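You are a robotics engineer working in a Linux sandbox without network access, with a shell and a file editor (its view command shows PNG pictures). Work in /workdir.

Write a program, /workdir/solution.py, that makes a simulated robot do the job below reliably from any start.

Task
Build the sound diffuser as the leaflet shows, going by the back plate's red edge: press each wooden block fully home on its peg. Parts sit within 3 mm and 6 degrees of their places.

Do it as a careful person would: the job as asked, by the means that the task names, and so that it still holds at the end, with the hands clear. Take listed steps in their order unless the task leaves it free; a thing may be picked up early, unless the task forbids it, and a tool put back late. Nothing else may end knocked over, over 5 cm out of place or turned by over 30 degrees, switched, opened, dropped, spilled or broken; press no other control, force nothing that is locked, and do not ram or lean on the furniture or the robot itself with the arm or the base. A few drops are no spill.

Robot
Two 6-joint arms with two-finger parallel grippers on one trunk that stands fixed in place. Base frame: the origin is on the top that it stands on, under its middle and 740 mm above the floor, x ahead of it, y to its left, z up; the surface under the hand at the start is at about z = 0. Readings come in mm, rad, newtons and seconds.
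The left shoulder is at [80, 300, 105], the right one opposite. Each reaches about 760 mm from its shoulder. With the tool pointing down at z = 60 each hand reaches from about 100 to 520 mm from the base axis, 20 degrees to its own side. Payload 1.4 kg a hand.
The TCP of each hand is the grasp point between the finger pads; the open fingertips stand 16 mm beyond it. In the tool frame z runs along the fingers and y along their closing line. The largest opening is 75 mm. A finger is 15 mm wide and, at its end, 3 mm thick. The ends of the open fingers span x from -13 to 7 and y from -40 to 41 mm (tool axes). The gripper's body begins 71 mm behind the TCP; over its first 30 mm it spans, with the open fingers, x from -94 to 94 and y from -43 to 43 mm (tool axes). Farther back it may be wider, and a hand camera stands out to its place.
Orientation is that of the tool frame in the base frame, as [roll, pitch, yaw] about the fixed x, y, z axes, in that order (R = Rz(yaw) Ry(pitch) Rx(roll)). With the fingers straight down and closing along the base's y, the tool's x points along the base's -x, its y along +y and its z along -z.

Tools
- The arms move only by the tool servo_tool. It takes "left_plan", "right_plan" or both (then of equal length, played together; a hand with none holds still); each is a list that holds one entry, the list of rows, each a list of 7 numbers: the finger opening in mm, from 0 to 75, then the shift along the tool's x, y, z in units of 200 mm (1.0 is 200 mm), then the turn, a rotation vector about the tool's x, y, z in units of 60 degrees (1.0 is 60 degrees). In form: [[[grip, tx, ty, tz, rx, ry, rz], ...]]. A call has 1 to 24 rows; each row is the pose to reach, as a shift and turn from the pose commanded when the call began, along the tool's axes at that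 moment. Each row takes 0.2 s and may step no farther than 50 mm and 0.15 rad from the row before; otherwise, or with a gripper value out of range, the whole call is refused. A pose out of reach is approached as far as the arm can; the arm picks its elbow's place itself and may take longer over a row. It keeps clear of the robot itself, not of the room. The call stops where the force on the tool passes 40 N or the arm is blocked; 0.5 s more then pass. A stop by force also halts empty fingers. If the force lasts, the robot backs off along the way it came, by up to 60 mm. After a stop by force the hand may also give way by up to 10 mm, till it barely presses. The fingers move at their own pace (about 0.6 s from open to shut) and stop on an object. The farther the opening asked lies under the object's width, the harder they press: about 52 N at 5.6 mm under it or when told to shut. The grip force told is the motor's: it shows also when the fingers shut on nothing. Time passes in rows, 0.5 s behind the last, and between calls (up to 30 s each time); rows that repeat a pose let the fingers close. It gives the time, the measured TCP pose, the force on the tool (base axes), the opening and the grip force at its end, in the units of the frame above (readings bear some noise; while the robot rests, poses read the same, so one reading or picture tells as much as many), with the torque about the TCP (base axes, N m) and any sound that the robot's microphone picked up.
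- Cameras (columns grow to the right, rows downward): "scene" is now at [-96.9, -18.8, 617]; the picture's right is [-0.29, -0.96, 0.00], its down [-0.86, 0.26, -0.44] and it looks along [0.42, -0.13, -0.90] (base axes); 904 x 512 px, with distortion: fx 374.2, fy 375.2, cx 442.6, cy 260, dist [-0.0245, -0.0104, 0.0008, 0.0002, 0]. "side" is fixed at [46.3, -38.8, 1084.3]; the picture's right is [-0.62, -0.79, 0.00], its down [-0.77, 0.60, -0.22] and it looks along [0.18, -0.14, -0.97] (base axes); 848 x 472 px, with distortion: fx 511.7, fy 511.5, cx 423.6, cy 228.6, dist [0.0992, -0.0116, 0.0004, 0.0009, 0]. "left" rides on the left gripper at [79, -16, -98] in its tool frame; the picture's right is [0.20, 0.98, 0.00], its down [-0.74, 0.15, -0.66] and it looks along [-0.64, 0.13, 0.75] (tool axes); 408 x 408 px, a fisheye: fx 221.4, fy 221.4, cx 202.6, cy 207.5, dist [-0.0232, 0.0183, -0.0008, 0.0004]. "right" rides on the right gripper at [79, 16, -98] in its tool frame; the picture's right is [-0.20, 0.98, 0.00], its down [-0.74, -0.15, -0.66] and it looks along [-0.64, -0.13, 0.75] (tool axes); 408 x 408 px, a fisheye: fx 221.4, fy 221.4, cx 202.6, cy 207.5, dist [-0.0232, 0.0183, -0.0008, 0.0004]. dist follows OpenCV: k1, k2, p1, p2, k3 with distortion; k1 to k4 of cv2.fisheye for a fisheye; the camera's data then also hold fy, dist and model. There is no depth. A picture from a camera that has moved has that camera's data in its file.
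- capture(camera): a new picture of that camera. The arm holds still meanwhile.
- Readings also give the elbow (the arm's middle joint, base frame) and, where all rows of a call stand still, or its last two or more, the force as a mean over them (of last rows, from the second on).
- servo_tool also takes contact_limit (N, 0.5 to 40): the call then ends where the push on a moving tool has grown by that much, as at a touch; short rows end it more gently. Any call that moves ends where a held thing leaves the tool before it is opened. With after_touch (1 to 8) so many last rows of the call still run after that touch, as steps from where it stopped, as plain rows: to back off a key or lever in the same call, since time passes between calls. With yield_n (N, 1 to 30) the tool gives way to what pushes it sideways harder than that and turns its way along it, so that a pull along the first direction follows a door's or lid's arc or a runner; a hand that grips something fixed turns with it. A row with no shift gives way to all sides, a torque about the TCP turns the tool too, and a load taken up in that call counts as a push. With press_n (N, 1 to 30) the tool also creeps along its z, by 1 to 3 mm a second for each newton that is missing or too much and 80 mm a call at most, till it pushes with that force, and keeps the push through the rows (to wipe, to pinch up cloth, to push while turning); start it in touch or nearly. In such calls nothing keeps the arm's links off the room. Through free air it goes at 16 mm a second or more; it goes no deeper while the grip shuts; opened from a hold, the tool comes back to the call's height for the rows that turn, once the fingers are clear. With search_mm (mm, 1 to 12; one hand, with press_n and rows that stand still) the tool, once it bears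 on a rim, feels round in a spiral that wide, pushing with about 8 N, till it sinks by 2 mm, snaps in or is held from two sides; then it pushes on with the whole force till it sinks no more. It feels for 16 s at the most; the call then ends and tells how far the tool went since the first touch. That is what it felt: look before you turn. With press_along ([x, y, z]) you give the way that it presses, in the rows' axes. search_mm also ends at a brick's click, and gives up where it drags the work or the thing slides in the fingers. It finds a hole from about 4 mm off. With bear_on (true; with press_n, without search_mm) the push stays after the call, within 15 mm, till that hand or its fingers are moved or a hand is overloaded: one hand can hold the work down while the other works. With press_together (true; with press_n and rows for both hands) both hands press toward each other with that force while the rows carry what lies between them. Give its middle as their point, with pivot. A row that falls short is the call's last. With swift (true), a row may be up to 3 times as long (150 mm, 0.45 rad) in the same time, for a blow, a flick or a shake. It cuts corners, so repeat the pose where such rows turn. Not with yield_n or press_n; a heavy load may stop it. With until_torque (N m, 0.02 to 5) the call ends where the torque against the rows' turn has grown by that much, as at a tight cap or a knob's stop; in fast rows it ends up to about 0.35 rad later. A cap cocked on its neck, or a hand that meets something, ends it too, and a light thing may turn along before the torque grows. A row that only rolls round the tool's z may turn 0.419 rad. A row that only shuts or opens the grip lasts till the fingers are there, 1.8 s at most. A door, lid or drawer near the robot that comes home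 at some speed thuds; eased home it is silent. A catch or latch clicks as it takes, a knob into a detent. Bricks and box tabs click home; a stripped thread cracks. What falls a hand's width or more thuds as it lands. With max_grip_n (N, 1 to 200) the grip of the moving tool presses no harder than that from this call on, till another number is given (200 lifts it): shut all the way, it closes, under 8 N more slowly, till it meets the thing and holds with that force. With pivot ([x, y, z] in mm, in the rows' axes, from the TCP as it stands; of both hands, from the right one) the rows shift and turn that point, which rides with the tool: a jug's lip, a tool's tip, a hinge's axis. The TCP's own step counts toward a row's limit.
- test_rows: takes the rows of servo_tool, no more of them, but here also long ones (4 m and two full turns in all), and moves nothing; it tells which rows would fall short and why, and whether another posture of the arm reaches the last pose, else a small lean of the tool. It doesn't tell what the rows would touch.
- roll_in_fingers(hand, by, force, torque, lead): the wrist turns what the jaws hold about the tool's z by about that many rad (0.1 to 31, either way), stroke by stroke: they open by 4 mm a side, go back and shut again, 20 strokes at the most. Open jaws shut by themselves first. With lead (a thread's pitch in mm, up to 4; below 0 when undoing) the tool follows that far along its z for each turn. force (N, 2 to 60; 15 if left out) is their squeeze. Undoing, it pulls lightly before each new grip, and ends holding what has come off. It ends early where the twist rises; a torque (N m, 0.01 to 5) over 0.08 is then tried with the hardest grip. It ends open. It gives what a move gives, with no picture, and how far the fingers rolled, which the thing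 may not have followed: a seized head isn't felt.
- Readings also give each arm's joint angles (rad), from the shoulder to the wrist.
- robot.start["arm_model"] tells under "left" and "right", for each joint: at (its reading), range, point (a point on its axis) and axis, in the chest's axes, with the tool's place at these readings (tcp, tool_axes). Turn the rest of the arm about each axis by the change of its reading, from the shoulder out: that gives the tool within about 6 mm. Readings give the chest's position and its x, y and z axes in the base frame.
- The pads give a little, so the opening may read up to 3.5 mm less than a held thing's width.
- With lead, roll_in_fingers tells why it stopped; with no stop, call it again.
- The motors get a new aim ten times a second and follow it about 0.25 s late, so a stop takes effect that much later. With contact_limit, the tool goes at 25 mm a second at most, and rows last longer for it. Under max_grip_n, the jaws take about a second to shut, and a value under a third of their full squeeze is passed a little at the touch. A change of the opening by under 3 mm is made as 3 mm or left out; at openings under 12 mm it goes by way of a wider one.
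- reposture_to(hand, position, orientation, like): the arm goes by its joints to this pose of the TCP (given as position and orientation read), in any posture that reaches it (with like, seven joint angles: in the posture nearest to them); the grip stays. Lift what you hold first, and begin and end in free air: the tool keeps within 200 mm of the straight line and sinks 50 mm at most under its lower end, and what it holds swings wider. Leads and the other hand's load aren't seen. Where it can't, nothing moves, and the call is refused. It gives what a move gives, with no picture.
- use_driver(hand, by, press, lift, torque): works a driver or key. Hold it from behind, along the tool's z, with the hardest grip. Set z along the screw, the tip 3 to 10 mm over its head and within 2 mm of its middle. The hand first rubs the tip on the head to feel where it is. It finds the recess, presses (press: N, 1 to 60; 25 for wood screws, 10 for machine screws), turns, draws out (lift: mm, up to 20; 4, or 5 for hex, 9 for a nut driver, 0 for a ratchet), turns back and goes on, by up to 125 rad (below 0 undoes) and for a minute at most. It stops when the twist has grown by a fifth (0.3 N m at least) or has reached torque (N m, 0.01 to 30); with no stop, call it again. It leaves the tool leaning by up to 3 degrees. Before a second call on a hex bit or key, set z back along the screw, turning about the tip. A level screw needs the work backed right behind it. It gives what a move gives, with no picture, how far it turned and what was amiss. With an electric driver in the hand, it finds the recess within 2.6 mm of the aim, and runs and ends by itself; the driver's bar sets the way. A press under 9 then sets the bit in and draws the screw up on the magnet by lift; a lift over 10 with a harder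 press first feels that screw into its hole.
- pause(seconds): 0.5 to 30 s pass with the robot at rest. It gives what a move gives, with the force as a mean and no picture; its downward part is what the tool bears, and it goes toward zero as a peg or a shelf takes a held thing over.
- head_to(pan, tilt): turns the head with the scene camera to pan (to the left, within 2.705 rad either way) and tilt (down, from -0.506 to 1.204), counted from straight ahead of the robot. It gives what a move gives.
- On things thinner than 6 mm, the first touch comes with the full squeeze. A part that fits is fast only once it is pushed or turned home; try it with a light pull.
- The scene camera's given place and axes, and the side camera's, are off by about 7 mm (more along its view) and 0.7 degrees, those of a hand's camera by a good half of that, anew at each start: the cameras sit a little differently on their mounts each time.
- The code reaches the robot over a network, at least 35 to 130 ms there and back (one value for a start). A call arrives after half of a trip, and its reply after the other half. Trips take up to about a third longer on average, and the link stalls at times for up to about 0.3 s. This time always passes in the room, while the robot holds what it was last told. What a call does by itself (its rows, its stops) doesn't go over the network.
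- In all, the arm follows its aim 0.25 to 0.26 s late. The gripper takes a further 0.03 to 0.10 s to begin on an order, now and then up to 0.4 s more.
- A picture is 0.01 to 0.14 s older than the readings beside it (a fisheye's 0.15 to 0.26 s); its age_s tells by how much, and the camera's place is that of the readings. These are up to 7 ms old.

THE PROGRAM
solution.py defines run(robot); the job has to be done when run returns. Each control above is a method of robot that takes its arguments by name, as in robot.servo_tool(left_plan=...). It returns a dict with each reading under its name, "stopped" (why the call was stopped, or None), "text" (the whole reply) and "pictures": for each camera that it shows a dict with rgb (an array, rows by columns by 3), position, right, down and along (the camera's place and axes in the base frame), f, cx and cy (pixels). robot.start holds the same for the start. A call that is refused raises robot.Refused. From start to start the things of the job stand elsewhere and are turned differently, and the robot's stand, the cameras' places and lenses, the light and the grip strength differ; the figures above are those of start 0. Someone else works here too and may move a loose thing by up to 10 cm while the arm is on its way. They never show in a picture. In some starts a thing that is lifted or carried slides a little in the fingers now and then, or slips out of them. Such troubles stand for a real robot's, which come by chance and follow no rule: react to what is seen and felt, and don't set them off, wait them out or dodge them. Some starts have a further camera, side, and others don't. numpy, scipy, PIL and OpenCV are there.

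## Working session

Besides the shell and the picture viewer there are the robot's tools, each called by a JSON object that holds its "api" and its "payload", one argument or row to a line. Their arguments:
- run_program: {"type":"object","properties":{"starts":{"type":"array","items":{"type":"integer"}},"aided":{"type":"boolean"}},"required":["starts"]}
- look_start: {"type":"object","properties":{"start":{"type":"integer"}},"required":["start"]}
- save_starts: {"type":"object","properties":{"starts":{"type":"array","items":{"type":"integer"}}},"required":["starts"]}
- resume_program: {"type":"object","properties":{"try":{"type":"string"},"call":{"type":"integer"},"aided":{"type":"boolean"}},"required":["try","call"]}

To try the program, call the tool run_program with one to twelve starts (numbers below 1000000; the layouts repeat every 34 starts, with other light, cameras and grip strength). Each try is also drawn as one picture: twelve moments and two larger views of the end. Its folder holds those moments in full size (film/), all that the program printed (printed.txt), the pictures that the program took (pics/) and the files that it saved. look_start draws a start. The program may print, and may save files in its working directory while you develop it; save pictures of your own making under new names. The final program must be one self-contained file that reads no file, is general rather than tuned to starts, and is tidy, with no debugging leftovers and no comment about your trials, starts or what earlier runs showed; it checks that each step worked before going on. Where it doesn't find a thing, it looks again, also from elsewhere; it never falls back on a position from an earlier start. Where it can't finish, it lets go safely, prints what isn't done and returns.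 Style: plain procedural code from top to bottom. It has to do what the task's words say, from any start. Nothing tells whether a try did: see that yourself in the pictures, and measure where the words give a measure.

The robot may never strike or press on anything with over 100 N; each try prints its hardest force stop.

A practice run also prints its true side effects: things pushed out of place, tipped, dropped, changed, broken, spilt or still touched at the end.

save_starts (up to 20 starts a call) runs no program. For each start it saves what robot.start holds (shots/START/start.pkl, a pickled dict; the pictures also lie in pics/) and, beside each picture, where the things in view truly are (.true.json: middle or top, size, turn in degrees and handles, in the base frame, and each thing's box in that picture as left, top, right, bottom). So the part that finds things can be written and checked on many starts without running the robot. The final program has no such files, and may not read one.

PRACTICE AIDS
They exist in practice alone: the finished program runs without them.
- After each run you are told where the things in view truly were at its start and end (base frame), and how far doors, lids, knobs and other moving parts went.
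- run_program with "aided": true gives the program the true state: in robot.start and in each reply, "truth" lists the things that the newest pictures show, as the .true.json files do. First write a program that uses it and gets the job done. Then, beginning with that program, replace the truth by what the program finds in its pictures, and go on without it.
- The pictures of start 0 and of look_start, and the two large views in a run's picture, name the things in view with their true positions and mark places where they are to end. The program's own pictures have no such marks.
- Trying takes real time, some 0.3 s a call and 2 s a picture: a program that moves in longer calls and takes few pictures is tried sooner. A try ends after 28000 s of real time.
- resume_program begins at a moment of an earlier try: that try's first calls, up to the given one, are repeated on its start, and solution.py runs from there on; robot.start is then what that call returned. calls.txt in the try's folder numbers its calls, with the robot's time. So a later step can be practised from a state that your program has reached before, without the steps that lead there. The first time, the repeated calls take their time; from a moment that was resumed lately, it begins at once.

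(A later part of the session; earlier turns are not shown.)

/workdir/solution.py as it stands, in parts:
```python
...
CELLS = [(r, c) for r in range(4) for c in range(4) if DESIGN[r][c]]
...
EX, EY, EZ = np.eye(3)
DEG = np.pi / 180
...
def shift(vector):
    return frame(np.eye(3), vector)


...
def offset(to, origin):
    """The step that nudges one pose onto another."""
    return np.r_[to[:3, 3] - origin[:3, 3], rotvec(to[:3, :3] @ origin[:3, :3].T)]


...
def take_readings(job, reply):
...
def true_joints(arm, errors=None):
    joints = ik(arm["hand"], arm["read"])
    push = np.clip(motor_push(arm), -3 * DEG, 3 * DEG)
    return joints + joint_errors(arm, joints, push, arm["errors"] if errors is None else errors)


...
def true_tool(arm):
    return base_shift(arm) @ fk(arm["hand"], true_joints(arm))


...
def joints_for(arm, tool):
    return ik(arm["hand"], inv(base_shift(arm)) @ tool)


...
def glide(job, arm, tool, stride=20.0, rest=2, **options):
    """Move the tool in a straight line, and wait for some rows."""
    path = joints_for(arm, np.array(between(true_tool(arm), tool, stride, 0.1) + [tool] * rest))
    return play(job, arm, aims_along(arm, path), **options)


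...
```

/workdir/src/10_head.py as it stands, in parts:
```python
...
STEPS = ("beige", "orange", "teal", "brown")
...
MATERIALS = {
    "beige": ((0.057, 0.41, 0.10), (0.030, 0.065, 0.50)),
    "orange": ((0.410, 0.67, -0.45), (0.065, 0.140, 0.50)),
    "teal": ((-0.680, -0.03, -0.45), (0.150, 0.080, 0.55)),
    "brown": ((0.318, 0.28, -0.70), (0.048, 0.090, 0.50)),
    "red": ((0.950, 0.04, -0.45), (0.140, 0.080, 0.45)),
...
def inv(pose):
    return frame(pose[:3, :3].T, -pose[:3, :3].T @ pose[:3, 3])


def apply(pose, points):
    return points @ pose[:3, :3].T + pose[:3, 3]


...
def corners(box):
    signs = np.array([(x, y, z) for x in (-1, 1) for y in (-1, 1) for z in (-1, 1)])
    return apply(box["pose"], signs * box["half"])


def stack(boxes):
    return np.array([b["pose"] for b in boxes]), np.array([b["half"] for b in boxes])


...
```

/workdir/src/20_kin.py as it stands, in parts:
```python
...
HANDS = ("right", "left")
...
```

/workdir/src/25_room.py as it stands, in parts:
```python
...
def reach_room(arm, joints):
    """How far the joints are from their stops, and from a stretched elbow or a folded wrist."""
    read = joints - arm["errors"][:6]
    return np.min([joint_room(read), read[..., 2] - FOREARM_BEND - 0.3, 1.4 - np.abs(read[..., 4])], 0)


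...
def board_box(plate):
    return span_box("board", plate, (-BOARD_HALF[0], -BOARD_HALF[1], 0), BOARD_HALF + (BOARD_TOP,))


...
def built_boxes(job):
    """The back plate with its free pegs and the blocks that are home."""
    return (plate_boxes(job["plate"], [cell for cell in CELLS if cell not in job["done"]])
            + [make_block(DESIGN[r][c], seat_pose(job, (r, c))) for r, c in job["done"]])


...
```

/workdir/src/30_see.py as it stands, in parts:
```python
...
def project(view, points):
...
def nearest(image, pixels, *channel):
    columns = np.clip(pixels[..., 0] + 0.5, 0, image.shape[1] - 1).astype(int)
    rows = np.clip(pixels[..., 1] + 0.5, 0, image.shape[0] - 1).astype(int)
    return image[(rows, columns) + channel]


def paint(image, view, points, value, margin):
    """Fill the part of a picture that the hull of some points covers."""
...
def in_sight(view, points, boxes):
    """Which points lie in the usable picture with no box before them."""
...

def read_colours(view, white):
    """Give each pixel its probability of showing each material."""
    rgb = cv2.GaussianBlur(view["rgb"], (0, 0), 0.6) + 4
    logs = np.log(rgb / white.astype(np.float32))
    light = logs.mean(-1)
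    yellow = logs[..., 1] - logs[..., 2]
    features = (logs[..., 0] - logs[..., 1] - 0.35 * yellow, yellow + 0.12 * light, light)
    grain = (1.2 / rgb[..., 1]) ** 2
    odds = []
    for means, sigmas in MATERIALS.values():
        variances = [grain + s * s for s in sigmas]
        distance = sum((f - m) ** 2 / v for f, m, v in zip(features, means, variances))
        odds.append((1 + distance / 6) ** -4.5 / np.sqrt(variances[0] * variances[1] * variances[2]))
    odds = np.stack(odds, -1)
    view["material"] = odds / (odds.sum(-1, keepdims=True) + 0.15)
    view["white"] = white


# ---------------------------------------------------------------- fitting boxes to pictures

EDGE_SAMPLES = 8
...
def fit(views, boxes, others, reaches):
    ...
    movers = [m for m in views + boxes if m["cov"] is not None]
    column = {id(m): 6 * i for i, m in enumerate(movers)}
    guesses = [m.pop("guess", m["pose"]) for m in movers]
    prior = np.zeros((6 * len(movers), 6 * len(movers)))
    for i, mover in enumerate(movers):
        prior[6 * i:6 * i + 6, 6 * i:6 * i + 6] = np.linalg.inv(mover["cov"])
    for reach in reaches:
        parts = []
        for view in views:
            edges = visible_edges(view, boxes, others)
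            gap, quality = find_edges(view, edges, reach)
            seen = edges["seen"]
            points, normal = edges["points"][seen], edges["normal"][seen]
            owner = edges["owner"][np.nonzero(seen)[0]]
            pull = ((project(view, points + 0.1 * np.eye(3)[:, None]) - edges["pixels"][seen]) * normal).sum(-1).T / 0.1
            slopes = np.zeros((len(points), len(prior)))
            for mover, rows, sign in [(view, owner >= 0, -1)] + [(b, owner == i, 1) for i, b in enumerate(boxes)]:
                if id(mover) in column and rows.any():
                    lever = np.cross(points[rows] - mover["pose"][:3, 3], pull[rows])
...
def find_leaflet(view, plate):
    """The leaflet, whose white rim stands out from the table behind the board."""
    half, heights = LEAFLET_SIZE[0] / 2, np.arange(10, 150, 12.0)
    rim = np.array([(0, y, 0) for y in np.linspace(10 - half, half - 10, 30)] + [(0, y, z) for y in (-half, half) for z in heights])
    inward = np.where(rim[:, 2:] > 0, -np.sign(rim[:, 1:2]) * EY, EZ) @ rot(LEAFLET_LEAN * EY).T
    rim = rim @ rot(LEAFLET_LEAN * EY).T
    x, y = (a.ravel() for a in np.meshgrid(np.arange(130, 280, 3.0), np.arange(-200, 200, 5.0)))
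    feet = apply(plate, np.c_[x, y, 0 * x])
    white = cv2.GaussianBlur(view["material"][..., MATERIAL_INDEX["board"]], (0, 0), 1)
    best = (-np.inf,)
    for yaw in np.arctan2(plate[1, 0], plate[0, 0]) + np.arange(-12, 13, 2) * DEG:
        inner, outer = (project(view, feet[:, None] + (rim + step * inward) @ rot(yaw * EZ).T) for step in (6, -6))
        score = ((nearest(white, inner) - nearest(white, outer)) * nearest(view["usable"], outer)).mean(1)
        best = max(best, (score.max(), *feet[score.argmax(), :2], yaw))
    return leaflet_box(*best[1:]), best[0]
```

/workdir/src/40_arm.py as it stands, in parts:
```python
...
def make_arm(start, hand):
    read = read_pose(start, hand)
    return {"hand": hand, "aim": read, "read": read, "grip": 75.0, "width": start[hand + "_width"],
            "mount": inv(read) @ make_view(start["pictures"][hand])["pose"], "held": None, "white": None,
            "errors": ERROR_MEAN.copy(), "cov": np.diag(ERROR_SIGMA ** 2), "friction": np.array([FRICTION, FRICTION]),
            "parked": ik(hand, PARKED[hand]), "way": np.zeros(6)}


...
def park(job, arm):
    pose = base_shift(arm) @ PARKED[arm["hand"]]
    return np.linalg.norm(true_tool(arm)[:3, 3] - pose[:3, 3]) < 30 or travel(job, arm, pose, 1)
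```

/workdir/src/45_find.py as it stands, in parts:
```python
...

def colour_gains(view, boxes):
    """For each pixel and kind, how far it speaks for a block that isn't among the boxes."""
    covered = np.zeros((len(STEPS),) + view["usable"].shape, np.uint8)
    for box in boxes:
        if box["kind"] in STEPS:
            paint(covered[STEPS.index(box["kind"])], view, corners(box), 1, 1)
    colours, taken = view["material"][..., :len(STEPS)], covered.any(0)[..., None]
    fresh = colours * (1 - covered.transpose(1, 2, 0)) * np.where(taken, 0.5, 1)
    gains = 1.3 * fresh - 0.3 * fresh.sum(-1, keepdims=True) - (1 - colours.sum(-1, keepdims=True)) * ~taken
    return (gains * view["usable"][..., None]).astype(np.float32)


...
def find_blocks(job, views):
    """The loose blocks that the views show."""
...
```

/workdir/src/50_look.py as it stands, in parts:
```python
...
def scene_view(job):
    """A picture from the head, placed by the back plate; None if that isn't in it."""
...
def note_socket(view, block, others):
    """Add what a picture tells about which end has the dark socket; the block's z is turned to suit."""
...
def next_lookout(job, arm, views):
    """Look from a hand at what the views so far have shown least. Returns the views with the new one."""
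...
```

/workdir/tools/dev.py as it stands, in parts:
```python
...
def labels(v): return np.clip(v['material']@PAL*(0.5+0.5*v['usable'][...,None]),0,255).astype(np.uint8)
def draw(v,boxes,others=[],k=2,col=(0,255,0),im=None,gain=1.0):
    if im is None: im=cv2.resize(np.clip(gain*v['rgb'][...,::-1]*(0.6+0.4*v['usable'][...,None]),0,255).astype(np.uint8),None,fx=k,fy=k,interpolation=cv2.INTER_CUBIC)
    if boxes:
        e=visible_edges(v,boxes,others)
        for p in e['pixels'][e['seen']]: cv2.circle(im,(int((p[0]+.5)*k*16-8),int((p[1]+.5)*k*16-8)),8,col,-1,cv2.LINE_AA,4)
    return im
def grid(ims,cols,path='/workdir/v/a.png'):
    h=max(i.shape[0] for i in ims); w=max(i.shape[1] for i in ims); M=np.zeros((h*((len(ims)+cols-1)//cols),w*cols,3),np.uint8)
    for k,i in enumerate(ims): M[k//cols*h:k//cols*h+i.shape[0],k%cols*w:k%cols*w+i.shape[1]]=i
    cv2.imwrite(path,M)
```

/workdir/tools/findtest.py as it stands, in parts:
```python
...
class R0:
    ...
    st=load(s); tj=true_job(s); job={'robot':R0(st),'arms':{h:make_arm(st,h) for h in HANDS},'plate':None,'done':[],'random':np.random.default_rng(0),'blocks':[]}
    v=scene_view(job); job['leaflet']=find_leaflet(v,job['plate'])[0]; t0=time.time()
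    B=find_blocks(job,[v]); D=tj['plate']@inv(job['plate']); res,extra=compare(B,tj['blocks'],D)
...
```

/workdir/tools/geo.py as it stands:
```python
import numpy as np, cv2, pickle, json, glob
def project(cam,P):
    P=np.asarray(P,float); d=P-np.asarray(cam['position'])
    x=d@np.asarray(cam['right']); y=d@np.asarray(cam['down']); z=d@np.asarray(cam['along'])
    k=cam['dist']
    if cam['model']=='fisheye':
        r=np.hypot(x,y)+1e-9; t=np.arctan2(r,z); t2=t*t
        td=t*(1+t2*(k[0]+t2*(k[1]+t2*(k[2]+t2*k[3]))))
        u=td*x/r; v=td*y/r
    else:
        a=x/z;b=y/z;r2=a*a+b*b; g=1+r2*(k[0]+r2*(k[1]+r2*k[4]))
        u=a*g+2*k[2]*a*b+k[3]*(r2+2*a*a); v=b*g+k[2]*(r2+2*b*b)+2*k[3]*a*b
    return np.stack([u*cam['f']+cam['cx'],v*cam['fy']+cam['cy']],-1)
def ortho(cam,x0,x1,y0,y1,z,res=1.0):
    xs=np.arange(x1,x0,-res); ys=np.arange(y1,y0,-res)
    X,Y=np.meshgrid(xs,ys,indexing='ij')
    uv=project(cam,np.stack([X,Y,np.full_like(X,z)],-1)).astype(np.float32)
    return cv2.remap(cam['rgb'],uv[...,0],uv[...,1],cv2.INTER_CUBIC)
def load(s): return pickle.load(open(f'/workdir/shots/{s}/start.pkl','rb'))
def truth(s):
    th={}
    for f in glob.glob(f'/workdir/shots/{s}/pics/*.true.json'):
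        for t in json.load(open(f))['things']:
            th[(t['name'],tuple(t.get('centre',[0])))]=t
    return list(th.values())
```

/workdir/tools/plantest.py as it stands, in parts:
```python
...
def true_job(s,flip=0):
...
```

View /workdir/v/a.png

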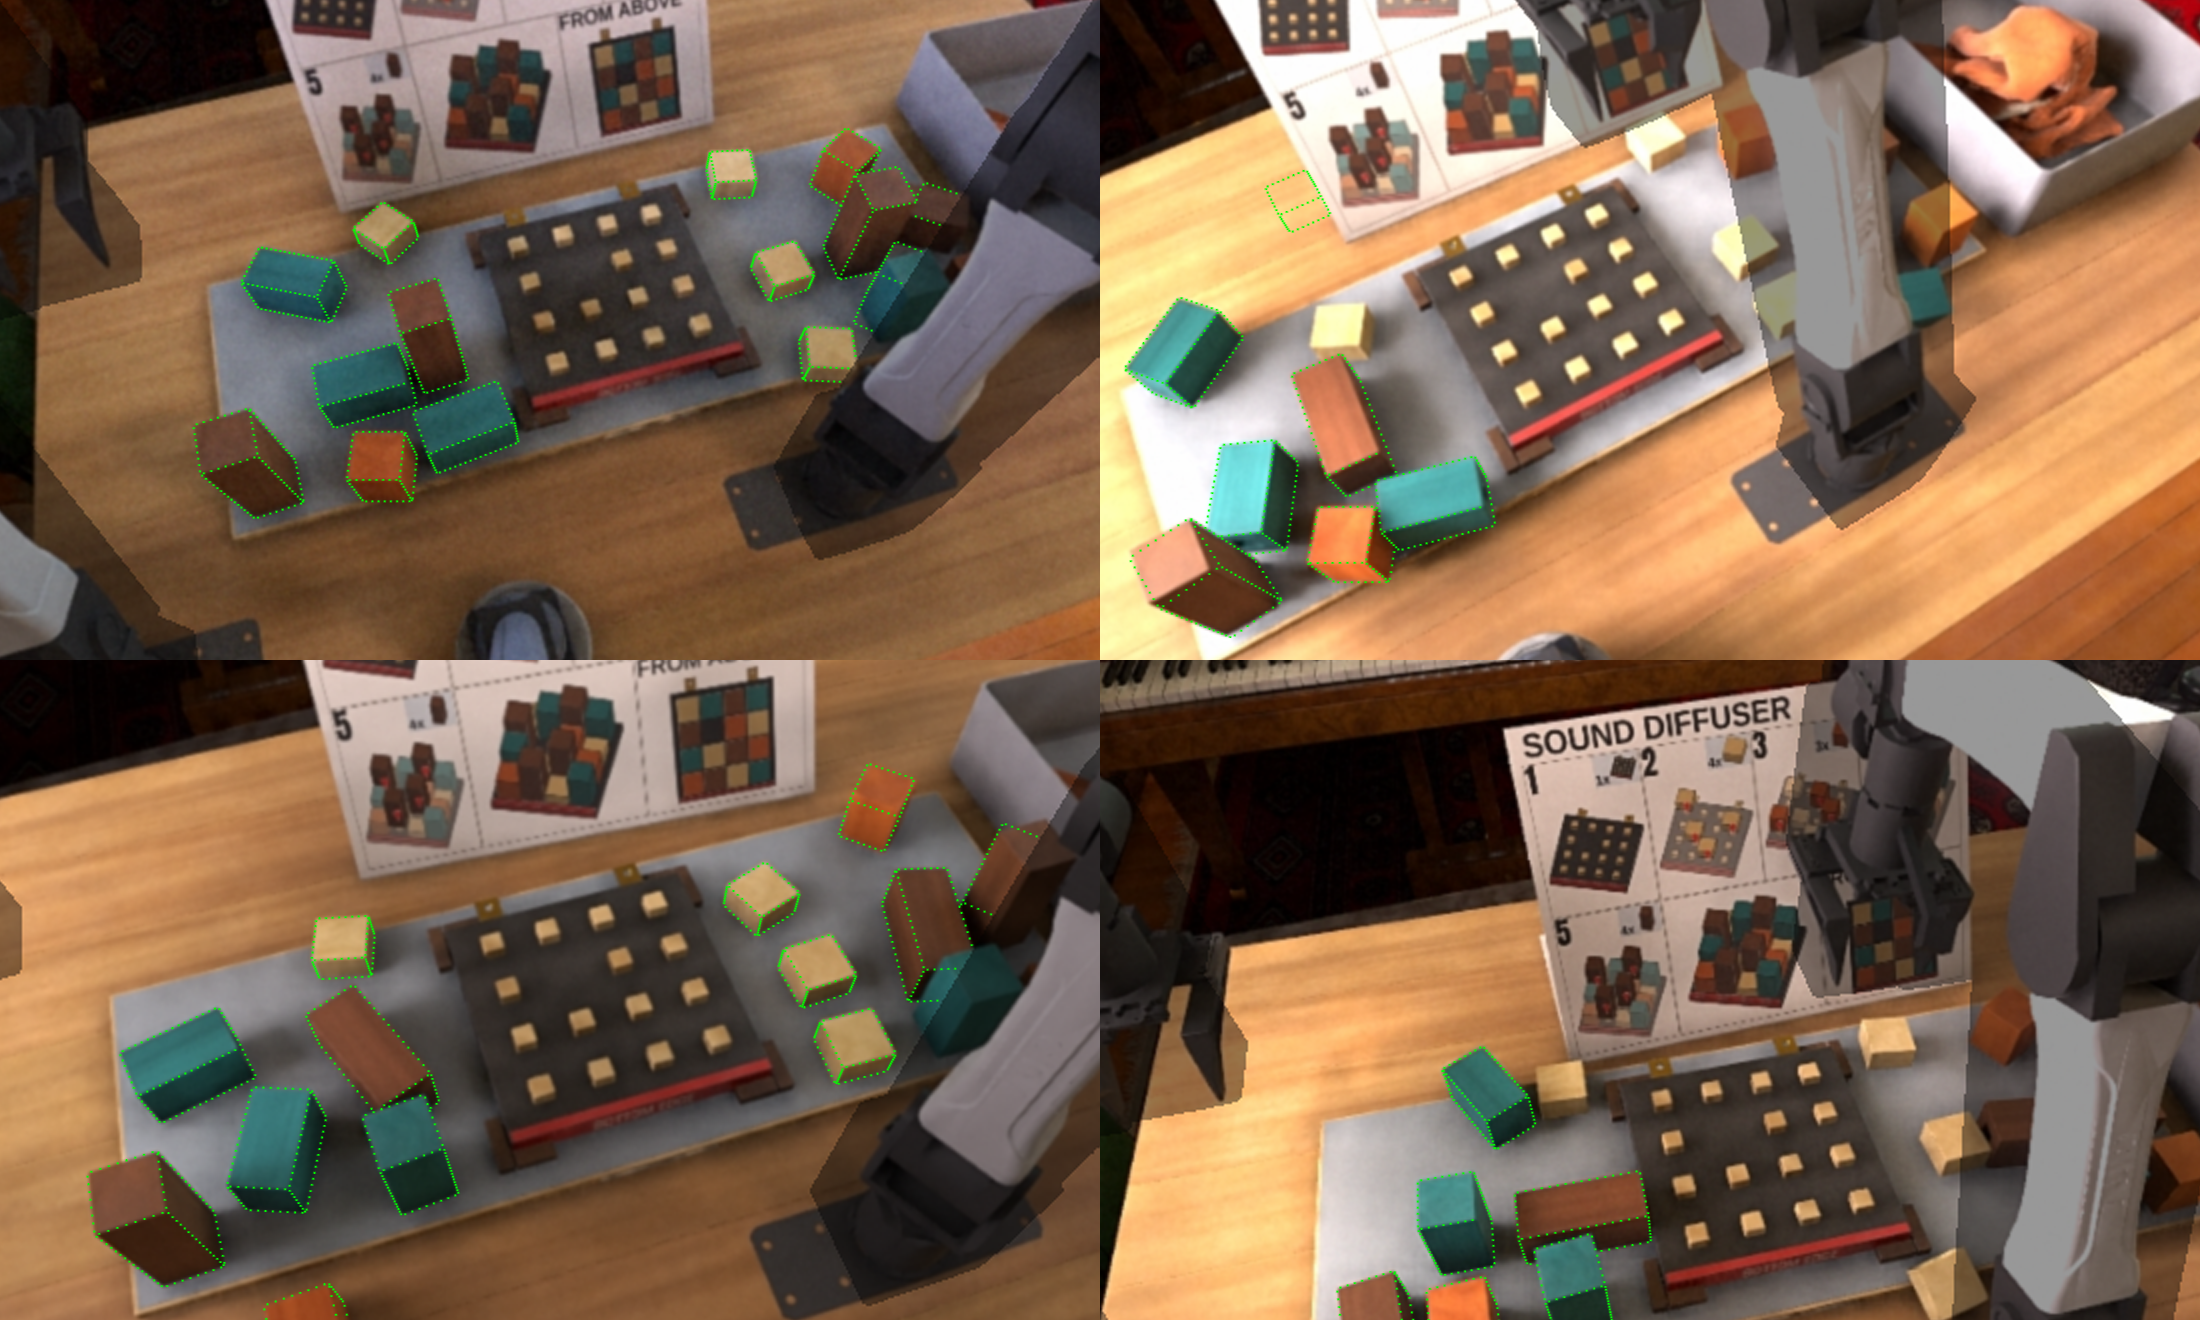

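```bash
cd /workdir && cat > /tmp/p.py <<'E'
exec(open('/workdir/tools/findtest.py').read().split("if __name__=='__main__':\n  ims")[0])
ims=[]
for s in STARTS:
    st=load(s); tj=true_job(s); job={'robot':R0(st),'arms':{h:make_arm(st,h) for h in HANDS},'plate':None,'done':[],'random':np.random.default_rng(0),'blocks':[]}
    v=scene_view(job); D=job['plate']@inv(tj['plate'])
    tp=apply(D,np.array([(x,y,0) for x in (60,120,450) for y in (-150,100,250)],float)); tp=tp[in_sight(v,tp,[])]
    tc=nearest(v['rgb'],project(v,tp)); bp=apply(D,np.array([b['pose'][:3,3]+(0,0,12.5) for b in tj['blocks'] if b['kind']=='beige'])); bp=bp[in_sight(v,bp,[])]
    bc=nearest(v['rgb'],project(v,bp))
    print(s,'white',v['white'].round(),'table',tc.max(0).round(),'p(beige) %.2f'%nearest(v['material'],project(v,tp),0).max(),'beige',np.median(bc,0).round(),'%.2f'%nearest(v['material'],project(v,bp),0).min())
    if s in (1,3,0,22): ims.append(labels(v)[50:400,100:750])
grid(ims,2)
E
python3 /tmp/p.py
```

```text
0 white [102. 103. 110.] table [160. 113.  72.] p(beige) 0.01 beige [186. 153. 106.] 1.00
1 white [183. 176. 174.] table [255. 247. 160.] p(beige) 1.00 beige [254. 254. 210.] 0.01
2 white [102.  99.  99.] table [211. 152.  95.] p(beige) 0.33 beige [200. 161. 108.] 1.00
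3 white [144. 138. 136.] table [252. 201. 122.] p(beige) 1.00 beige [215. 167. 105.] 1.00
5 white [132. 110. 107.] table [254. 167. 100.] p(beige) 0.99 beige [208. 142.  88.] 0.00
6 white [118. 112. 111.] table [178. 128.  84.] p(beige) 0.43 beige [235. 180. 117.] 1.00
7 white [112. 110. 106.] table [248. 184. 114.] p(beige) 0.89 beige [196. 160. 103.] 1.00
8 white [114. 110. 108.] table [217. 153.  92.] p(beige) 0.28 beige [198. 155. 101.] 1.00
9 white [121. 118. 123.] table [214. 155. 107.] p(beige) 0.17 beige [196. 156. 111.] 1.00
10 white [126. 124. 127.] table [241. 178. 115.] p(beige) 0.67 beige [203. 163. 113.] 1.00
11 white [89. 90. 98.] table [156. 127.  84.] p(beige) 1.00 beige [169. 139.  99.] 1.00
12 white [ 99.  96. 102.] table [180. 127.  92.] p(beige) 0.05 beige [176. 142.  98.] 1.00
13 white [120. 116. 118.] table [229. 167. 115.] p(beige) 0.63 beige [199. 155. 103.] 0.00
14 white [110. 106. 111.] table [183. 128.  81.] p(beige) 0.13 beige [178. 143. 102.] 1.00
15 white [115. 117. 117.] table [205. 151.  89.] p(beige) 0.28 beige [210. 175. 116.] 1.00
16 white [105.  98.  97.] table [234. 163. 101.] p(beige) 0.63 beige [184. 141.  93.] 1.00
17 white [82. 80. 80.] table [155. 111.  71.] p(beige) 0.21 beige [161. 128.  85.] 1.00
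18 white [127. 125. 129.] table [224. 160. 103.] p(beige) 0.21 beige [244. 201. 144.] 1.00
19 white [159. 150. 148.] table [239. 169. 104.] p(beige) 0.76 beige [255. 240. 177.] 0.19
20 white [129. 125. 124.] table [231. 171. 110.] p(beige) 0.83 beige [209. 172. 117.] 1.00
21 white [108. 103. 104.] table [169. 116.  73.] p(beige) 0.07 beige [187. 148.  99.] 1.00
22 white [132. 134. 139.] table [222. 168. 115.] p(beige) 0.22 beige [211. 178. 129.] 1.00
23 white [107. 105. 106.] table [206. 149. 101.] p(beige) 0.17 beige [175. 145.  95.] 1.00
24 white [122. 123. 133.] table [208. 155. 129.] p(beige) 0.25 beige [225. 190. 144.] 1.00
25 white [103. 105. 111.] table [174. 128.  82.] p(beige) 0.20 beige [182. 152. 108.] 1.00
26 white [128. 125. 126.] table [202. 141.  85.] p(beige) 0.05 beige [224. 178. 118.] 0.98
27 white [104. 107. 118.] table [211. 181. 136.] p(beige) 1.00 beige [195. 165. 122.] 1.00
28 white [ 99. 102. 106.] table [179. 134.  86.] p(beige) 0.44 beige [165. 140.  97.] 1.00
30 white [ 99. 101. 105.] table [205. 155. 103.] p(beige) 0.46 beige [190. 161. 111.] 1.00
31 white [133. 136. 143.] table [216. 164. 110.] p(beige) 0.27 beige [211. 180. 129.] 1.00
32 white [141. 140. 147.] table [209. 154. 106.] p(beige) 0.14 beige [206. 169. 119.] 1.00
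33 white [115. 118. 130.] table [199. 148. 104.] p(beige) 0.07 beige [196. 164. 124.] 1.00
34 white [109. 112. 122.] table [205. 155. 110.] p(beige) 0.05 beige [184. 155. 112.] 1.00
```

View /workdir/v/a.png

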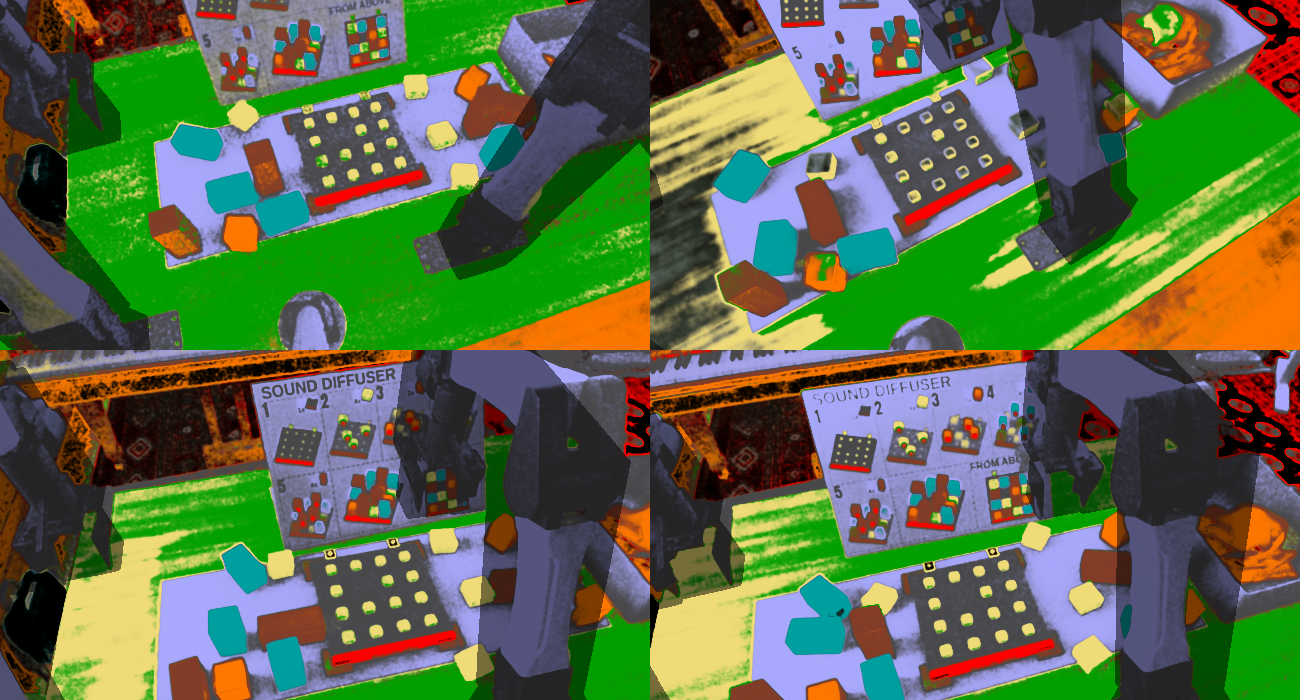

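```bash
cd /workdir && python3 - <<'E'
p='/workdir/src/30_see.py'; s=open(p).read()
a=s.index("def read_colours"); b=s.index("# ---------------------------------------------------------------- fitting")
s=s[:a]+'''def read_colours(view, white):
    """Give each pixel its probability of showing each material. A channel at its limit may be brighter."""
    rgb = cv2.GaussianBlur(view["rgb"], (0, 0), 0.6) + 4
    red, green, blue = np.log(rgb / white.astype(np.float32)).transpose(2, 0, 1)
    grain, full = (1.2 / rgb[..., 1]) ** 2, np.clip((rgb - 244) / 10, 0, 1).transpose(2, 0, 1)
    odds = []
    for means, sigmas in MATERIALS.values():
        g = green + full[1] * np.maximum(blue + means[1] - 0.12 * green - green, 0)
        r = red + full[0] * np.maximum(g + means[0] + 0.35 * (g - blue) - red, 0)
        light = (r + g + blue) / 3
        features = (r - g - 0.35 * (g - blue), g - blue + 0.12 * light, light)
        variances = [grain + s * s for s in sigmas]
        distance = sum((f - m) ** 2 / v for f, m, v in zip(features, means, variances))
        odds.append((1 + distance / 6) ** -4.5 / np.sqrt(variances[0] * variances[1] * variances[2]))
    odds = np.stack(odds, -1)
    view["material"] = odds / (odds.sum(-1, keepdims=True) + 0.15)
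    view["white"] = white


'''+s[b:]
open(p,'w').write(s)
p='/workdir/src/45_find.py'; s=open(p).read()
s=s.replace('''    colours, taken = view["material"][..., :len(STEPS)], covered.any(0)[..., None]
''','''    colours, taken = view["colours"], covered.any(0)[..., None]
''')
s=s.replace('''def colour_gains(view, boxes):''','''def block_colours(job, view):
    """The blocks' colours in a view, less the wide patches of them that bright light makes of the table."""
    colours = view["material"][..., :len(STEPS)].copy()
    table = paint(np.ones_like(view["usable"]), view, corners(board_box(job["plate"])), 0, 0).astype(np.float32)
    size = (int(view["focal"][0] * 50 / view["pose"][2, 3]),) * 2
    around = cv2.blur(colours * table[..., None], size) / (cv2.blur(table, size)[..., None] + 0.05)
    colours[..., 0] *= 1 - table * np.clip(2 * cv2.blur(around[..., 0], size) - 0.5, 0, 0.8)
    return colours


def colour_gains(view, boxes):''')
s=s.replace('''    for view in views:
        paint(view["usable"]''','''    for view in views:
        view["colours"] = block_colours(job, view)
        paint(view["usable"]''')
open(p,'w').write(s)
E
export OMP_NUM_THREADS=1; python3 tools/findtest.py 1 3 5 7 11 13 19 27 2>&1 | sed 's/np.float64//g'
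```

```text
1 1.9s found 7 miss [('or', 369, -395), ('be', 269, -329), ('be', 197, -327), ('br', 232, -423), ('br', 330, -486), ('or', 193, -487), ('be', 425, -325), ('te', 146, -407)] 
    false [] off [('te', 180, 10, 1, 38, (1.13)), ('or', 179, 76, 5, 2, (0.67)), ('te', 417, 142, 2, 71, (1.63))] med 1.9 1.7
3 1.9s found 10 miss [('or', 374, -426), ('br', 259, -404), ('br', 287, -482), ('or', 193, -487), ('te', 193, -409)] 
    false [] off [('te', 404, 56, 1, 47, (1.05))] med 0.9 1.0
5 2.0s found 12 miss [('br', 278, -469), ('or', 193, -487), ('te', 193, -409)] 
    false [] off [('br', 269, 8, 9, 16, (0.38)), ('be', 345, 9, 12, 66, (0.25)), ('te', 418, 85, 1, 77, (1.2))] med 1.1 0.5
7 2.2s found 13 miss [('or', 241, -484), ('te', 162, -381)] 
    false [] off [('or', 345, -409, 7, 90, (0.47)), ('te', 145, -2, 1, 66, (0.76))] med 1.2 0.9
11 2.1s found 12 miss [('br', 262, -380), ('or', 193, -387), ('te', 150, -320)] 
    false [] off [('te', 240, 197, 6, 1, (0.66)), ('br', 178, 257, 2, 15, (0.43))] med 0.9 1.1
13 1.8s found 8 miss [('or', 425, -461), ('be', 197, -327), ('br', 270, -407), ('br', 313, -483), ('or', 193, -487), ('be', 345, 9), ('te', 176, -397)] 
    false [] off [('br', 139, 156, 4, 38, (1.02))] med 1.3 0.7
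19 2.2s found 12 miss [('br', 270, -407), ('br', 303, -474), ('or', 193, -487), ('te', 193, -409)] 
    false [('br', 285, -431, 62, (0.4))] off [('te', 188, 7, 1, 33, (1.11)), ('te', 419, 63, 1, 14, (1.05))] med 1.1 1.0
27 2.2s found 11 miss [('br', 278, -372), ('br', 271, -439), ('or', 193, -437), ('te', 182, -365)] 
    false [] off [('or', 149, 154, 4, 76, (0.61))] med 0.8 0.9
```

```bash
cd /workdir && ls runs/007_start0/pics | head -8; head -5 runs/007_start0/calls.txt | cut -c1-200; df -h /workdir | tail -1
cat > src/55_survey.py <<'E'


def rise(job, arm, height):
    """Lift the tool straight up by a height, or as far as the arm allows."""
    tool = true_tool(arm)
    tools = np.array([shift(h * EZ) @ tool for h in np.linspace(height, 0, 12)])
    able = reach_room(arm, joints_for(arm, tools)) > min(0.03, reach_room(arm, true_joints(arm)) - 0.01)
    return glide(job, arm, tools[able.argmax()], 25, 0)


def survey(job):
    """Find the loose blocks anew, from the head and from both hands."""
    job["surveyed"] = False
    for arm in job["arms"].values():
        if true_tool(arm)[2, 3] < 150:
            rise(job, arm, 170 - true_tool(arm)[2, 3])
        park(job, arm)
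    views = [view for view in [scene_view(job)] if view]
    if views:
        job["leaflet"] = find_leaflet(views[0], job["plate"])
    job["blocks"] = find_blocks(job, views)
    for count, hand in enumerate(("left", "right", "right", "right", "left", "right")):
        views = next_lookout(job, job["arms"][hand], views)
        job["blocks"] = find_blocks(job, views)
        if count >= 2 and len(job["blocks"]) + len(job["done"]) == len(CELLS):
            break
    for block in job["blocks"]:
        for view in views:
            note_socket(view, block, built_boxes(job) + [b for b in job["blocks"] if b is not block])
    job["surveyed"] = True
    return views


def begin(robot):
    """Find the back plate and the leaflet; None if they aren't to be seen."""
    job = {"robot": robot, "arms": {hand: make_arm(robot.start, hand) for hand in HANDS}, "plate": None,
           "blocks": [], "done": [], "surveyed": False, "random": np.random.default_rng(0)}
    for pan, tilt in ((-0.3, 1.05), (0.1, 1.1), (-0.6, 1.0), (0.5, 1.0), (0.0, 0.8)):
        take_readings(job, robot.head_to(pan=pan, tilt=tilt))
        view = scene_view(job)
        if view:
            job["leaflet"] = find_leaflet(view, job["plate"])
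            return job
    return None
E
sed -i 's/    return leaflet_box(\*best\[1:\]), best\[0\]/    return leaflet_box(*best[1:])/' src/30_see.py; sed -i "s/find_leaflet(v,job\['plate'\])\[0\]/find_leaflet(v,job['plate'])/" tools/findtest.py
cat > exp/spy.py <<'E'


import time, pickle, copy, sys, traceback
np.set_printoptions(suppress=True,linewidth=200,precision=1)
LOG=[]; JOB=[None]; T0=time.time()
def snap():
    if JOB[0] is None: return None
    return copy.deepcopy({k:v for k,v in JOB[0].items() if k!='robot'})
def slim(r):
    e=dict(r)
    if 'pictures' in e: e['pictures']={k:{a:b for a,b in p.items() if a!='rgb'} for k,p in e['pictures'].items()}
    return e
class Spy:
    def __init__(s,robot): s.r=robot; s.start=robot.start; s.Refused=robot.Refused; s.t=0; LOG.append(dict(slim(robot.start),call='start',kw={}))
    def __getattr__(s,name):
        def f(**kw):
            t=time.time(); j=snap(); r=getattr(s.r,name)(**kw)
            e=slim(r); fr=sys._getframe(1); st=[]
            while fr and len(st)<9: st.append(fr.f_code.co_name); fr=fr.f_back
            e.update(call=name,kw=kw,job=j,real=time.time()-t,stack=[x for x in st if x not in('wrapped','<listcomp>')]); s.t=r.get('t',s.t)
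            if r.get('stopped') or r.get('heard'): say('   !',name,e['stack'][:5],r.get('stopped'),r.get('heard'))
            LOG.append(e); return r
        return f
def say(*a): print('[%d t%.0f r%.0f]'%(len(LOG)-1,JOB[0]['robot'].t if JOB[0] else 0,time.time()-T0),*a,flush=True)
def fmt(o): return np.r_[o[:3],o[3:]/DEG]
def save(): pickle.dump(LOG,open('log.pkl','wb'))
def wrap(name,after):
    g=globals()[name]
    def wrapped(*a,**k):
        r=g(*a,**k); after(r,*a,**k); return r
    globals()[name]=wrapped
def _take(r,job,reply): JOB[0]=job
wrap('take_readings',_take)
def _learn(r,arm,slopes,miss,prior,post): LAST['miss']=miss; LAST['sd']=np.sqrt(np.diag(post))
LAST={}
wrap('learn_errors',_learn)
def _sup(r,boxes): LAST['sup']=r; LAST['tries']=LAST.get('tries',0)+1
wrap('mean_support',_sup)
def _look(r,job,arm,loose=True):
    h=arm['held']
    say(' look',arm['hand'][0],'FAILED' if r is None else ('miss %s sd %s'%(fmt(LAST['miss']),fmt(LAST['sd']))),'sup %.2f/%d'%(LAST['sup'],LAST.pop('tries',0)),'' if h is None else 'held %s %.2f'%(h['pose'][:3,3],h.get('support',-1)))
wrap('look',_look)
def _travel(r,job,arm,tool,rest=3): say(' travel',arm['hand'][0],r,tool[:3,3].round(),'off',fmt(offset(true_tool(arm),tool)))
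wrap('travel',_travel)
def _find(r,job,views): say(' found',len(r),'in',len(views),'least %.2f'%min([b['rating'] for b in r]+[9]))
wrap('find_blocks',_find)
E
cat > exp/e6.py <<'E'
def run(robot):
    robot=Spy(robot)
    try:
        job=begin(robot); views=survey(job)
        for b in job['blocks']: say(b['kind'],b['pose'][:3,3],b['pose'][:3,2].round(2),'rating %.2f socket %.1f'%(b['rating'],b['socket']))
        pickle.dump((snap(),[{k:(x.astype(np.float16) if k=='rgb' else x) for k,x in v.items() if k not in('material','gains','colours')} for v in views]),open('views.pkl','wb'))
    finally: save()
E
cat src/*.py exp/spy.py exp/e6.py > solution.py; python3 -c "import solution"
```

```text
000_left.json
000_left.png
000_right.json
000_right.png
000_scene.json
000_scene.png
000_side.json
000_side.png
1 1.4 s servo_tool
2 4.1 s servo_tool
3 4.2 s capture
4 5.5 s servo_tool
5 7.4 s servo_tool
/dev/vda        252G  1.9G   80G   3% /
```

{"api": "run_program", "payload": {
  "starts": [1,11],
  "aided": true
}}

```text
start 1: the program ran to its end; ended at 40 s after 14 calls; force stops 0; side effects: none; picture: runs/009_start1/film.png
truly, at the start (base frame, mm): orange diffuser block middle [369.0, -395.0, 37.0], turned -99.0 degrees; brown diffuser block middle [282.0, 48.0, 33.0], turned 177.0 degrees; beige diffuser block middle [269.0, -329.0, 25.0], turned -88.0 degrees; teal diffuser block middle [180.0, 10.0, 33.0], turned 113.0 degrees; teal diffuser block middle [258.0, 131.0, 33.0], turned -27.0 degrees; beige diffuser block middle [197.0, -327.0, 25.0], turned -92.0 degrees; brown diffuser block middle [232.0, -423.0, 33.0], turned 147.0 degrees; orange diffuser block middle [179.0, 76.0, 37.0], turned 150.0 degrees; brown diffuser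 block middle [330.0, -486.0, 33.0], turned 2.0 degrees; orange diffuser block middle [193.0, -487.0, 37.0], turned -89.0 degrees; beige diffuser block middle [372.0, 19.0, 25.0], turned 62.0 degrees; beige diffuser block middle [425.0, -325.0, 25.0], turned 93.0 degrees; teal diffuser block middle [417.0, 142.0, 33.0], turned 58.0 degrees; brown diffuser block middle [195.0, 169.0, 62.0], turned -88.0 degrees; teal diffuser block middle [146.0, -407.0, 29.0], turned 180.0 degrees; diffuser leaflet middle [577.0, -228.0, 133.0], turned -91.0 degrees
truly, at the end (base frame, mm): orange diffuser block middle [369.0, -395.0, 37.0], turned -99.0 degrees; brown diffuser block middle [282.0, 48.0, 33.0], turned 177.0 degrees; beige diffuser block middle [269.0, -329.0, 25.0], turned -88.0 degrees; teal diffuser block middle [180.0, 10.0, 33.0], turned 113.0 degrees; teal diffuser block middle [258.0, 131.0, 33.0], turned -27.0 degrees; beige diffuser block middle [197.0, -327.0, 25.0], turned -92.0 degrees; brown diffuser block middle [232.0, -423.0, 33.0], turned 147.0 degrees; orange diffuser block middle [179.0, 76.0, 37.0], turned 150.0 degrees; brown diffuser block middle [330.0, -486.0, 33.0], turned 2.0 degrees; orange diffuser block middle [193.0, -487.0, 37.0], turned -89.0 degrees; beige diffuser block middle [372.0, 19.0, 25.0], turned 62.0 degrees; beige diffuser block middle [425.0, -325.0, 25.0], turned 93.0 degrees; teal diffuser block middle [417.0, 142.0, 33.0], turned 58.0 degrees; brown diffuser block middle [195.0, 169.0, 62.0], turned -88.0 degrees; teal diffuser block middle [146.0, -407.0, 29.0], turned 180.0 degrees; diffuser back plate middle [306.0, -160.0, 27.0], turned -90.0 degrees
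[4 t6 r8]  travel r True [  83. -565.  200.] off [-3.3  0.6  2.3 -0.2  1.   0.3]
[6 t10 r11]  travel l True [310. 390. 200.] off [-2.5 -0.2  1.5  0.4  0.5  0.2]
[7 t10 r14]  found 8 in 1 least 0.16
[8 t17 r20]  travel l True [ 344. -209.  224.] off [-5.1 -1.   1.4 -0.3 -0.4 -0.3]
[9 t17 r22]  look l miss [ 8.5 -3.4 -5.7 -0.5  0.4  0.6] sd [1.2 1.3 0.3 0.2 0.2 0.1] sup 0.83/1 
[9 t17 r25]  found 14 in 2 least 0.28
[10 t25 r32]  travel l True [311. 388. 200.] off [ 1.2 -0.7  2.1  0.1 -0.3  0.7]
[11 t30 r37]  travel r True [ 364. -439.  188.] off [-2.3  2.6 -2.7  0.7  0.7  0.3]
[12 t30 r38]  look r miss [16.3  0.1 -6.9  1.2  1.2  1.1] sd [1.2 0.7 0.5 0.1 0.2 0.1] sup 0.80/1 
[12 t30 r43]  found 14 in 3 least 0.34
[13 t40 r50]  travel r True [264.  21. 176.] off [ 1.5  2.4  1.5  0.2 -0.6  0.1]
[14 t40 r52]  look r miss [  9.5 -10.1  -4.4  -1.6  -1.    0.3] sd [0.7 0.4 0.4 0.1 0.1 0.1] sup 0.88/1 
[14 t40 r60]  found 15 in 4 least 0.42
[14 t40 r60] teal [190.6   7.3  33.2] [0.3 1.  0. ] rating 2.26 socket 0.0
[14 t40 r60] teal [ 157.3 -408.9   29.7] [0.2 1.  0.1] rating 1.80 socket 1.5
[14 t40 r60] teal [428.6 141.3  32.7] [-0.6  0.8  0. ] rating 1.67 socket 0.0
[14 t40 r60] teal [268.9 129.6  32.5] [ 0.9 -0.4 -0. ] rating 1.06 socket 0.1
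[14 t40 r60] orange [ 379.7 -396.6   37.9] [-0.  0.  1.] rating 1.79 socket 2.7
[14 t40 r60] orange [189.8  73.8  36.9] [-0.  0.  1.] rating 1.00 socket 2.4
[14 t40 r60] orange [ 204.2 -490.8   36.9] [ 0. -0.  1.] rating 0.92 socket 0.5
[14 t40 r60] brown [ 242.8 -424.6   33.7] [-0.8  0.6 -0. ] rating 2.67 socket 0.3
[14 t40 r60] brown [292.9  45.9  32.4] [-1.   0.1 -0. ] rating 1.94 socket 0.3
[14 t40 r60] brown [ 340.7 -488.2   33. ] [ 1.  0. -0.] rating 1.79 socket 0.0
[14 t40 r60] beige [ 208.3 -328.8   25.2] [0. 0. 1.] rating 1.95 socket 3.6
[14 t40 r60] beige [ 279.8 -331.3   25.2] [ 0. -0.  1.] rating 1.61 socket 3.2
[14 t40 r60] brown [205.5 165.7  62.6] [-0. -0.  1.] rating 0.71 socket 1.2
[14 t40 r60] beige [383.1  17.6  24.4] [-0.  0.  1.] rating 0.42 socket 2.0
[14 t40 r60] beige [ 435.7 -326.9   25.5] [-0. -0.  1.] rating 0.43 socket 2.8

start 11: the program ran to its end; ended at 40 s after 15 calls; force stops 0; side effects: none; picture: runs/009_start11/film.png
truly, at the start (base frame, mm): orange diffuser block middle [370.0, -307.0, 37.0], turned 132.0 degrees; brown diffuser block middle [269.0, 108.0, 62.0], turned -87.0 degrees; beige diffuser block middle [269.0, -229.0, 25.0], turned -88.0 degrees; teal diffuser block middle [171.0, 74.0, 33.0], turned -180.0 degrees; teal diffuser block middle [240.0, 197.0, 33.0], turned -12.0 degrees; beige diffuser block middle [154.0, -240.0, 23.0], turned 49.0 degrees; brown diffuser block middle [256.0, -298.0, 33.0], turned 150.0 degrees; orange diffuser block middle [161.0, 171.0, 37.0], turned 179.0 degrees; brown diffuser block middle [262.0, -380.0, 33.0], turned -62.0 degrees; orange diffuser block middle [193.0, -387.0, 37.0], turned -89.0 degrees; beige diffuser block middle [428.0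, 88.0, 25.0], turned 163.0 degrees; beige diffuser block middle [345.0, -208.0, 25.0], turned 178.0 degrees; teal diffuser block middle [385.0, 172.0, 33.0], turned 169.0 degrees; brown diffuser block middle [178.0, 257.0, 33.0], turned 109.0 degrees; teal diffuser block middle [150.0, -320.0, 31.0], turned -180.0 degrees; diffuser back plate middle [306.0, -60.0, 27.0], turned -90.0 degrees
truly, at the end (base frame, mm): orange diffuser block middle [370.0, -307.0, 37.0], turned 132.0 degrees; brown diffuser block middle [269.0, 108.0, 62.0], turned -87.0 degrees; beige diffuser block middle [269.0, -229.0, 25.0], turned -88.0 degrees; teal diffuser block middle [171.0, 74.0, 33.0], turned -180.0 degrees; teal diffuser block middle [240.0, 197.0, 33.0], turned -12.0 degrees; beige diffuser block middle [154.0, -240.0, 23.0], turned 49.0 degrees; brown diffuser block middle [256.0, -298.0, 33.0], turned 150.0 degrees; orange diffuser block middle [161.0, 171.0, 37.0], turned 179.0 degrees; brown diffuser block middle [262.0, -380.0, 33.0], turned -62.0 degrees; orange diffuser block middle [193.0, -387.0, 37.0], turned -89.0 degrees; beige diffuser block middle [428.0, 88.0, 25.0], turned 163.0 degrees; beige diffuser block middle [345.0, -208.0, 25.0], turned 178.0 degrees; teal diffuser block middle [385.0, 172.0, 33.0], turned 169.0 degrees; brown diffuser block middle [178.0, 257.0, 33.0], turned 109.0 degrees; teal diffuser block middle [150.0, -320.0, 31.0], turned -180.0 degrees; diffuser back plate middle [306.0, -60.0, 27.0], turned -90.0 degrees
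[4 t7 r8]  travel r True [  83. -565.  200.] off [-0.2  0.4  1.   0.3  0.2 -0.3]
[6 t10 r12]  travel l True [310. 390. 200.] off [ 0.1  0.3  3.5  0.5 -0.   0. ]
[7 t10 r15]  found 13 in 1 least 0.39
[8 t16 r20]  travel l True [346. 131. 182.] off [-4.4  0.6 -5.2  0.5  0.9 -0.4]
[9 t16 r22]  look l miss [12.  -2.3  8.2 -0.6  3.   2.1] sd [0.7 0.3 0.4 0.1 0.1 0.1] sup 0.86/1 
[9 t16 r25]  found 15 in 2 least 0.37
[10 t22 r30]  travel l True [323. 389. 200.] off [ 1.  -0.2  2.3  0.3 -0.  -0.1]
[12 t30 r36]  travel r True [ 242. -344.  242.] off [-0.6 -1.1  2.7  0.3 -0.9 -0.4]
[13 t30 r38]  look r miss [-4.7 -5.6  8.7 -1.6 -2.1 -0.1] sd [1.7 1.2 0.8 0.1 0.2 0.2] sup 0.83/1 
[13 t30 r42]  found 15 in 3 least 0.68
[14 t40 r50]  travel r True [279.  24. 212.] off [-5.6 -2.  -1.5 -0.5  0.6  0.7]
[15 t40 r52]  look r miss [ 0.3 11.7 -3.3 -1.2 -1.2 -0.5] sd [0.6 0.5 0.3 0.1 0.1 0.1] sup 0.87/1 
[15 t40 r58]  found 15 in 4 least 0.83
[15 t40 r58] teal [396.  170.   32.4] [-1.   0.2 -0. ] rating 3.48 socket 0.9
[15 t40 r58] teal [250.9 194.9  32.5] [-1.   0.2  0. ] rating 2.61 socket 0.0
[15 t40 r58] teal [182.1  71.9  32.8] [1. 0. 0.] rating 2.21 socket 0.6
[15 t40 r58] teal [ 160.2 -321.6   30.4] [ 0.3 -0.9  0.1] rating 1.87 socket 0.8
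[15 t40 r58] orange [172.1 168.2  37.3] [-0.  0.  1.] rating 1.89 socket 2.3
[15 t40 r58] orange [ 380.8 -308.6   37.2] [-0. -0.  1.] rating 1.88 socket 1.6
[15 t40 r58] orange [ 203.7 -388.3   37.2] [ 0. -0.  1.] rating 0.83 socket 1.2
[15 t40 r58] brown [ 272.6 -381.4   33.2] [ 0.6 -0.8  0. ] rating 2.82 socket 1.1
[15 t40 r58] brown [280.4 106.5  61.5] [-0.  0.  1.] rating 2.21 socket 3.1
[15 t40 r58] brown [ 266.7 -299.6   33.3] [-0.8  0.6 -0. ] rating 1.67 socket 0.3
[15 t40 r58] brown [189.  253.5  33.1] [-0.1  1.  -0. ] rating 1.29 socket 0.3
[15 t40 r58] beige [ 355.9 -209.9   25. ] [-0.  0.  1.] rating 2.54 socket 2.7
[15 t40 r58] beige [438.9  85.9  24.4] [-0. -0.  1.] rating 2.19 socket 2.7
[15 t40 r58] beige [ 279.7 -231.    24.8] [-0.  0.  1.] rating 1.39 socket 1.1
[15 t40 r58] beige [ 164.6 -240.9   23.6] [-0.4  0.   0.9] rating 1.14 socket 1.2
```

```bash
cd /workdir && cat > tools/showviews.py <<'E'
exec(open('/workdir/tools/dev.py').read())
ims=[]
for d in sys.argv[1:]:
    job,views=pickle.load(open(d+'/views.pkl','rb'))
    for v in views[1:4]:
        v['rgb']=v['rgb'].astype(np.float32); ims.append(draw(v,job['blocks'],built_boxes(job),k=1.5))
grid(ims,3)
E
python3 tools/showviews.py runs/009_start1 runs/009_start11; ls runs/009_start1/pics
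```

```text
000_left.json
000_left.png
000_right.json
000_right.png
000_scene.json
000_scene.png
000_side.json
000_side.png
002_scene.json
002_scene.png
008_scene.json
008_scene.png
011_left.json
011_left.png
016_right.json
016_right.png
019_right.json
019_right.png
```

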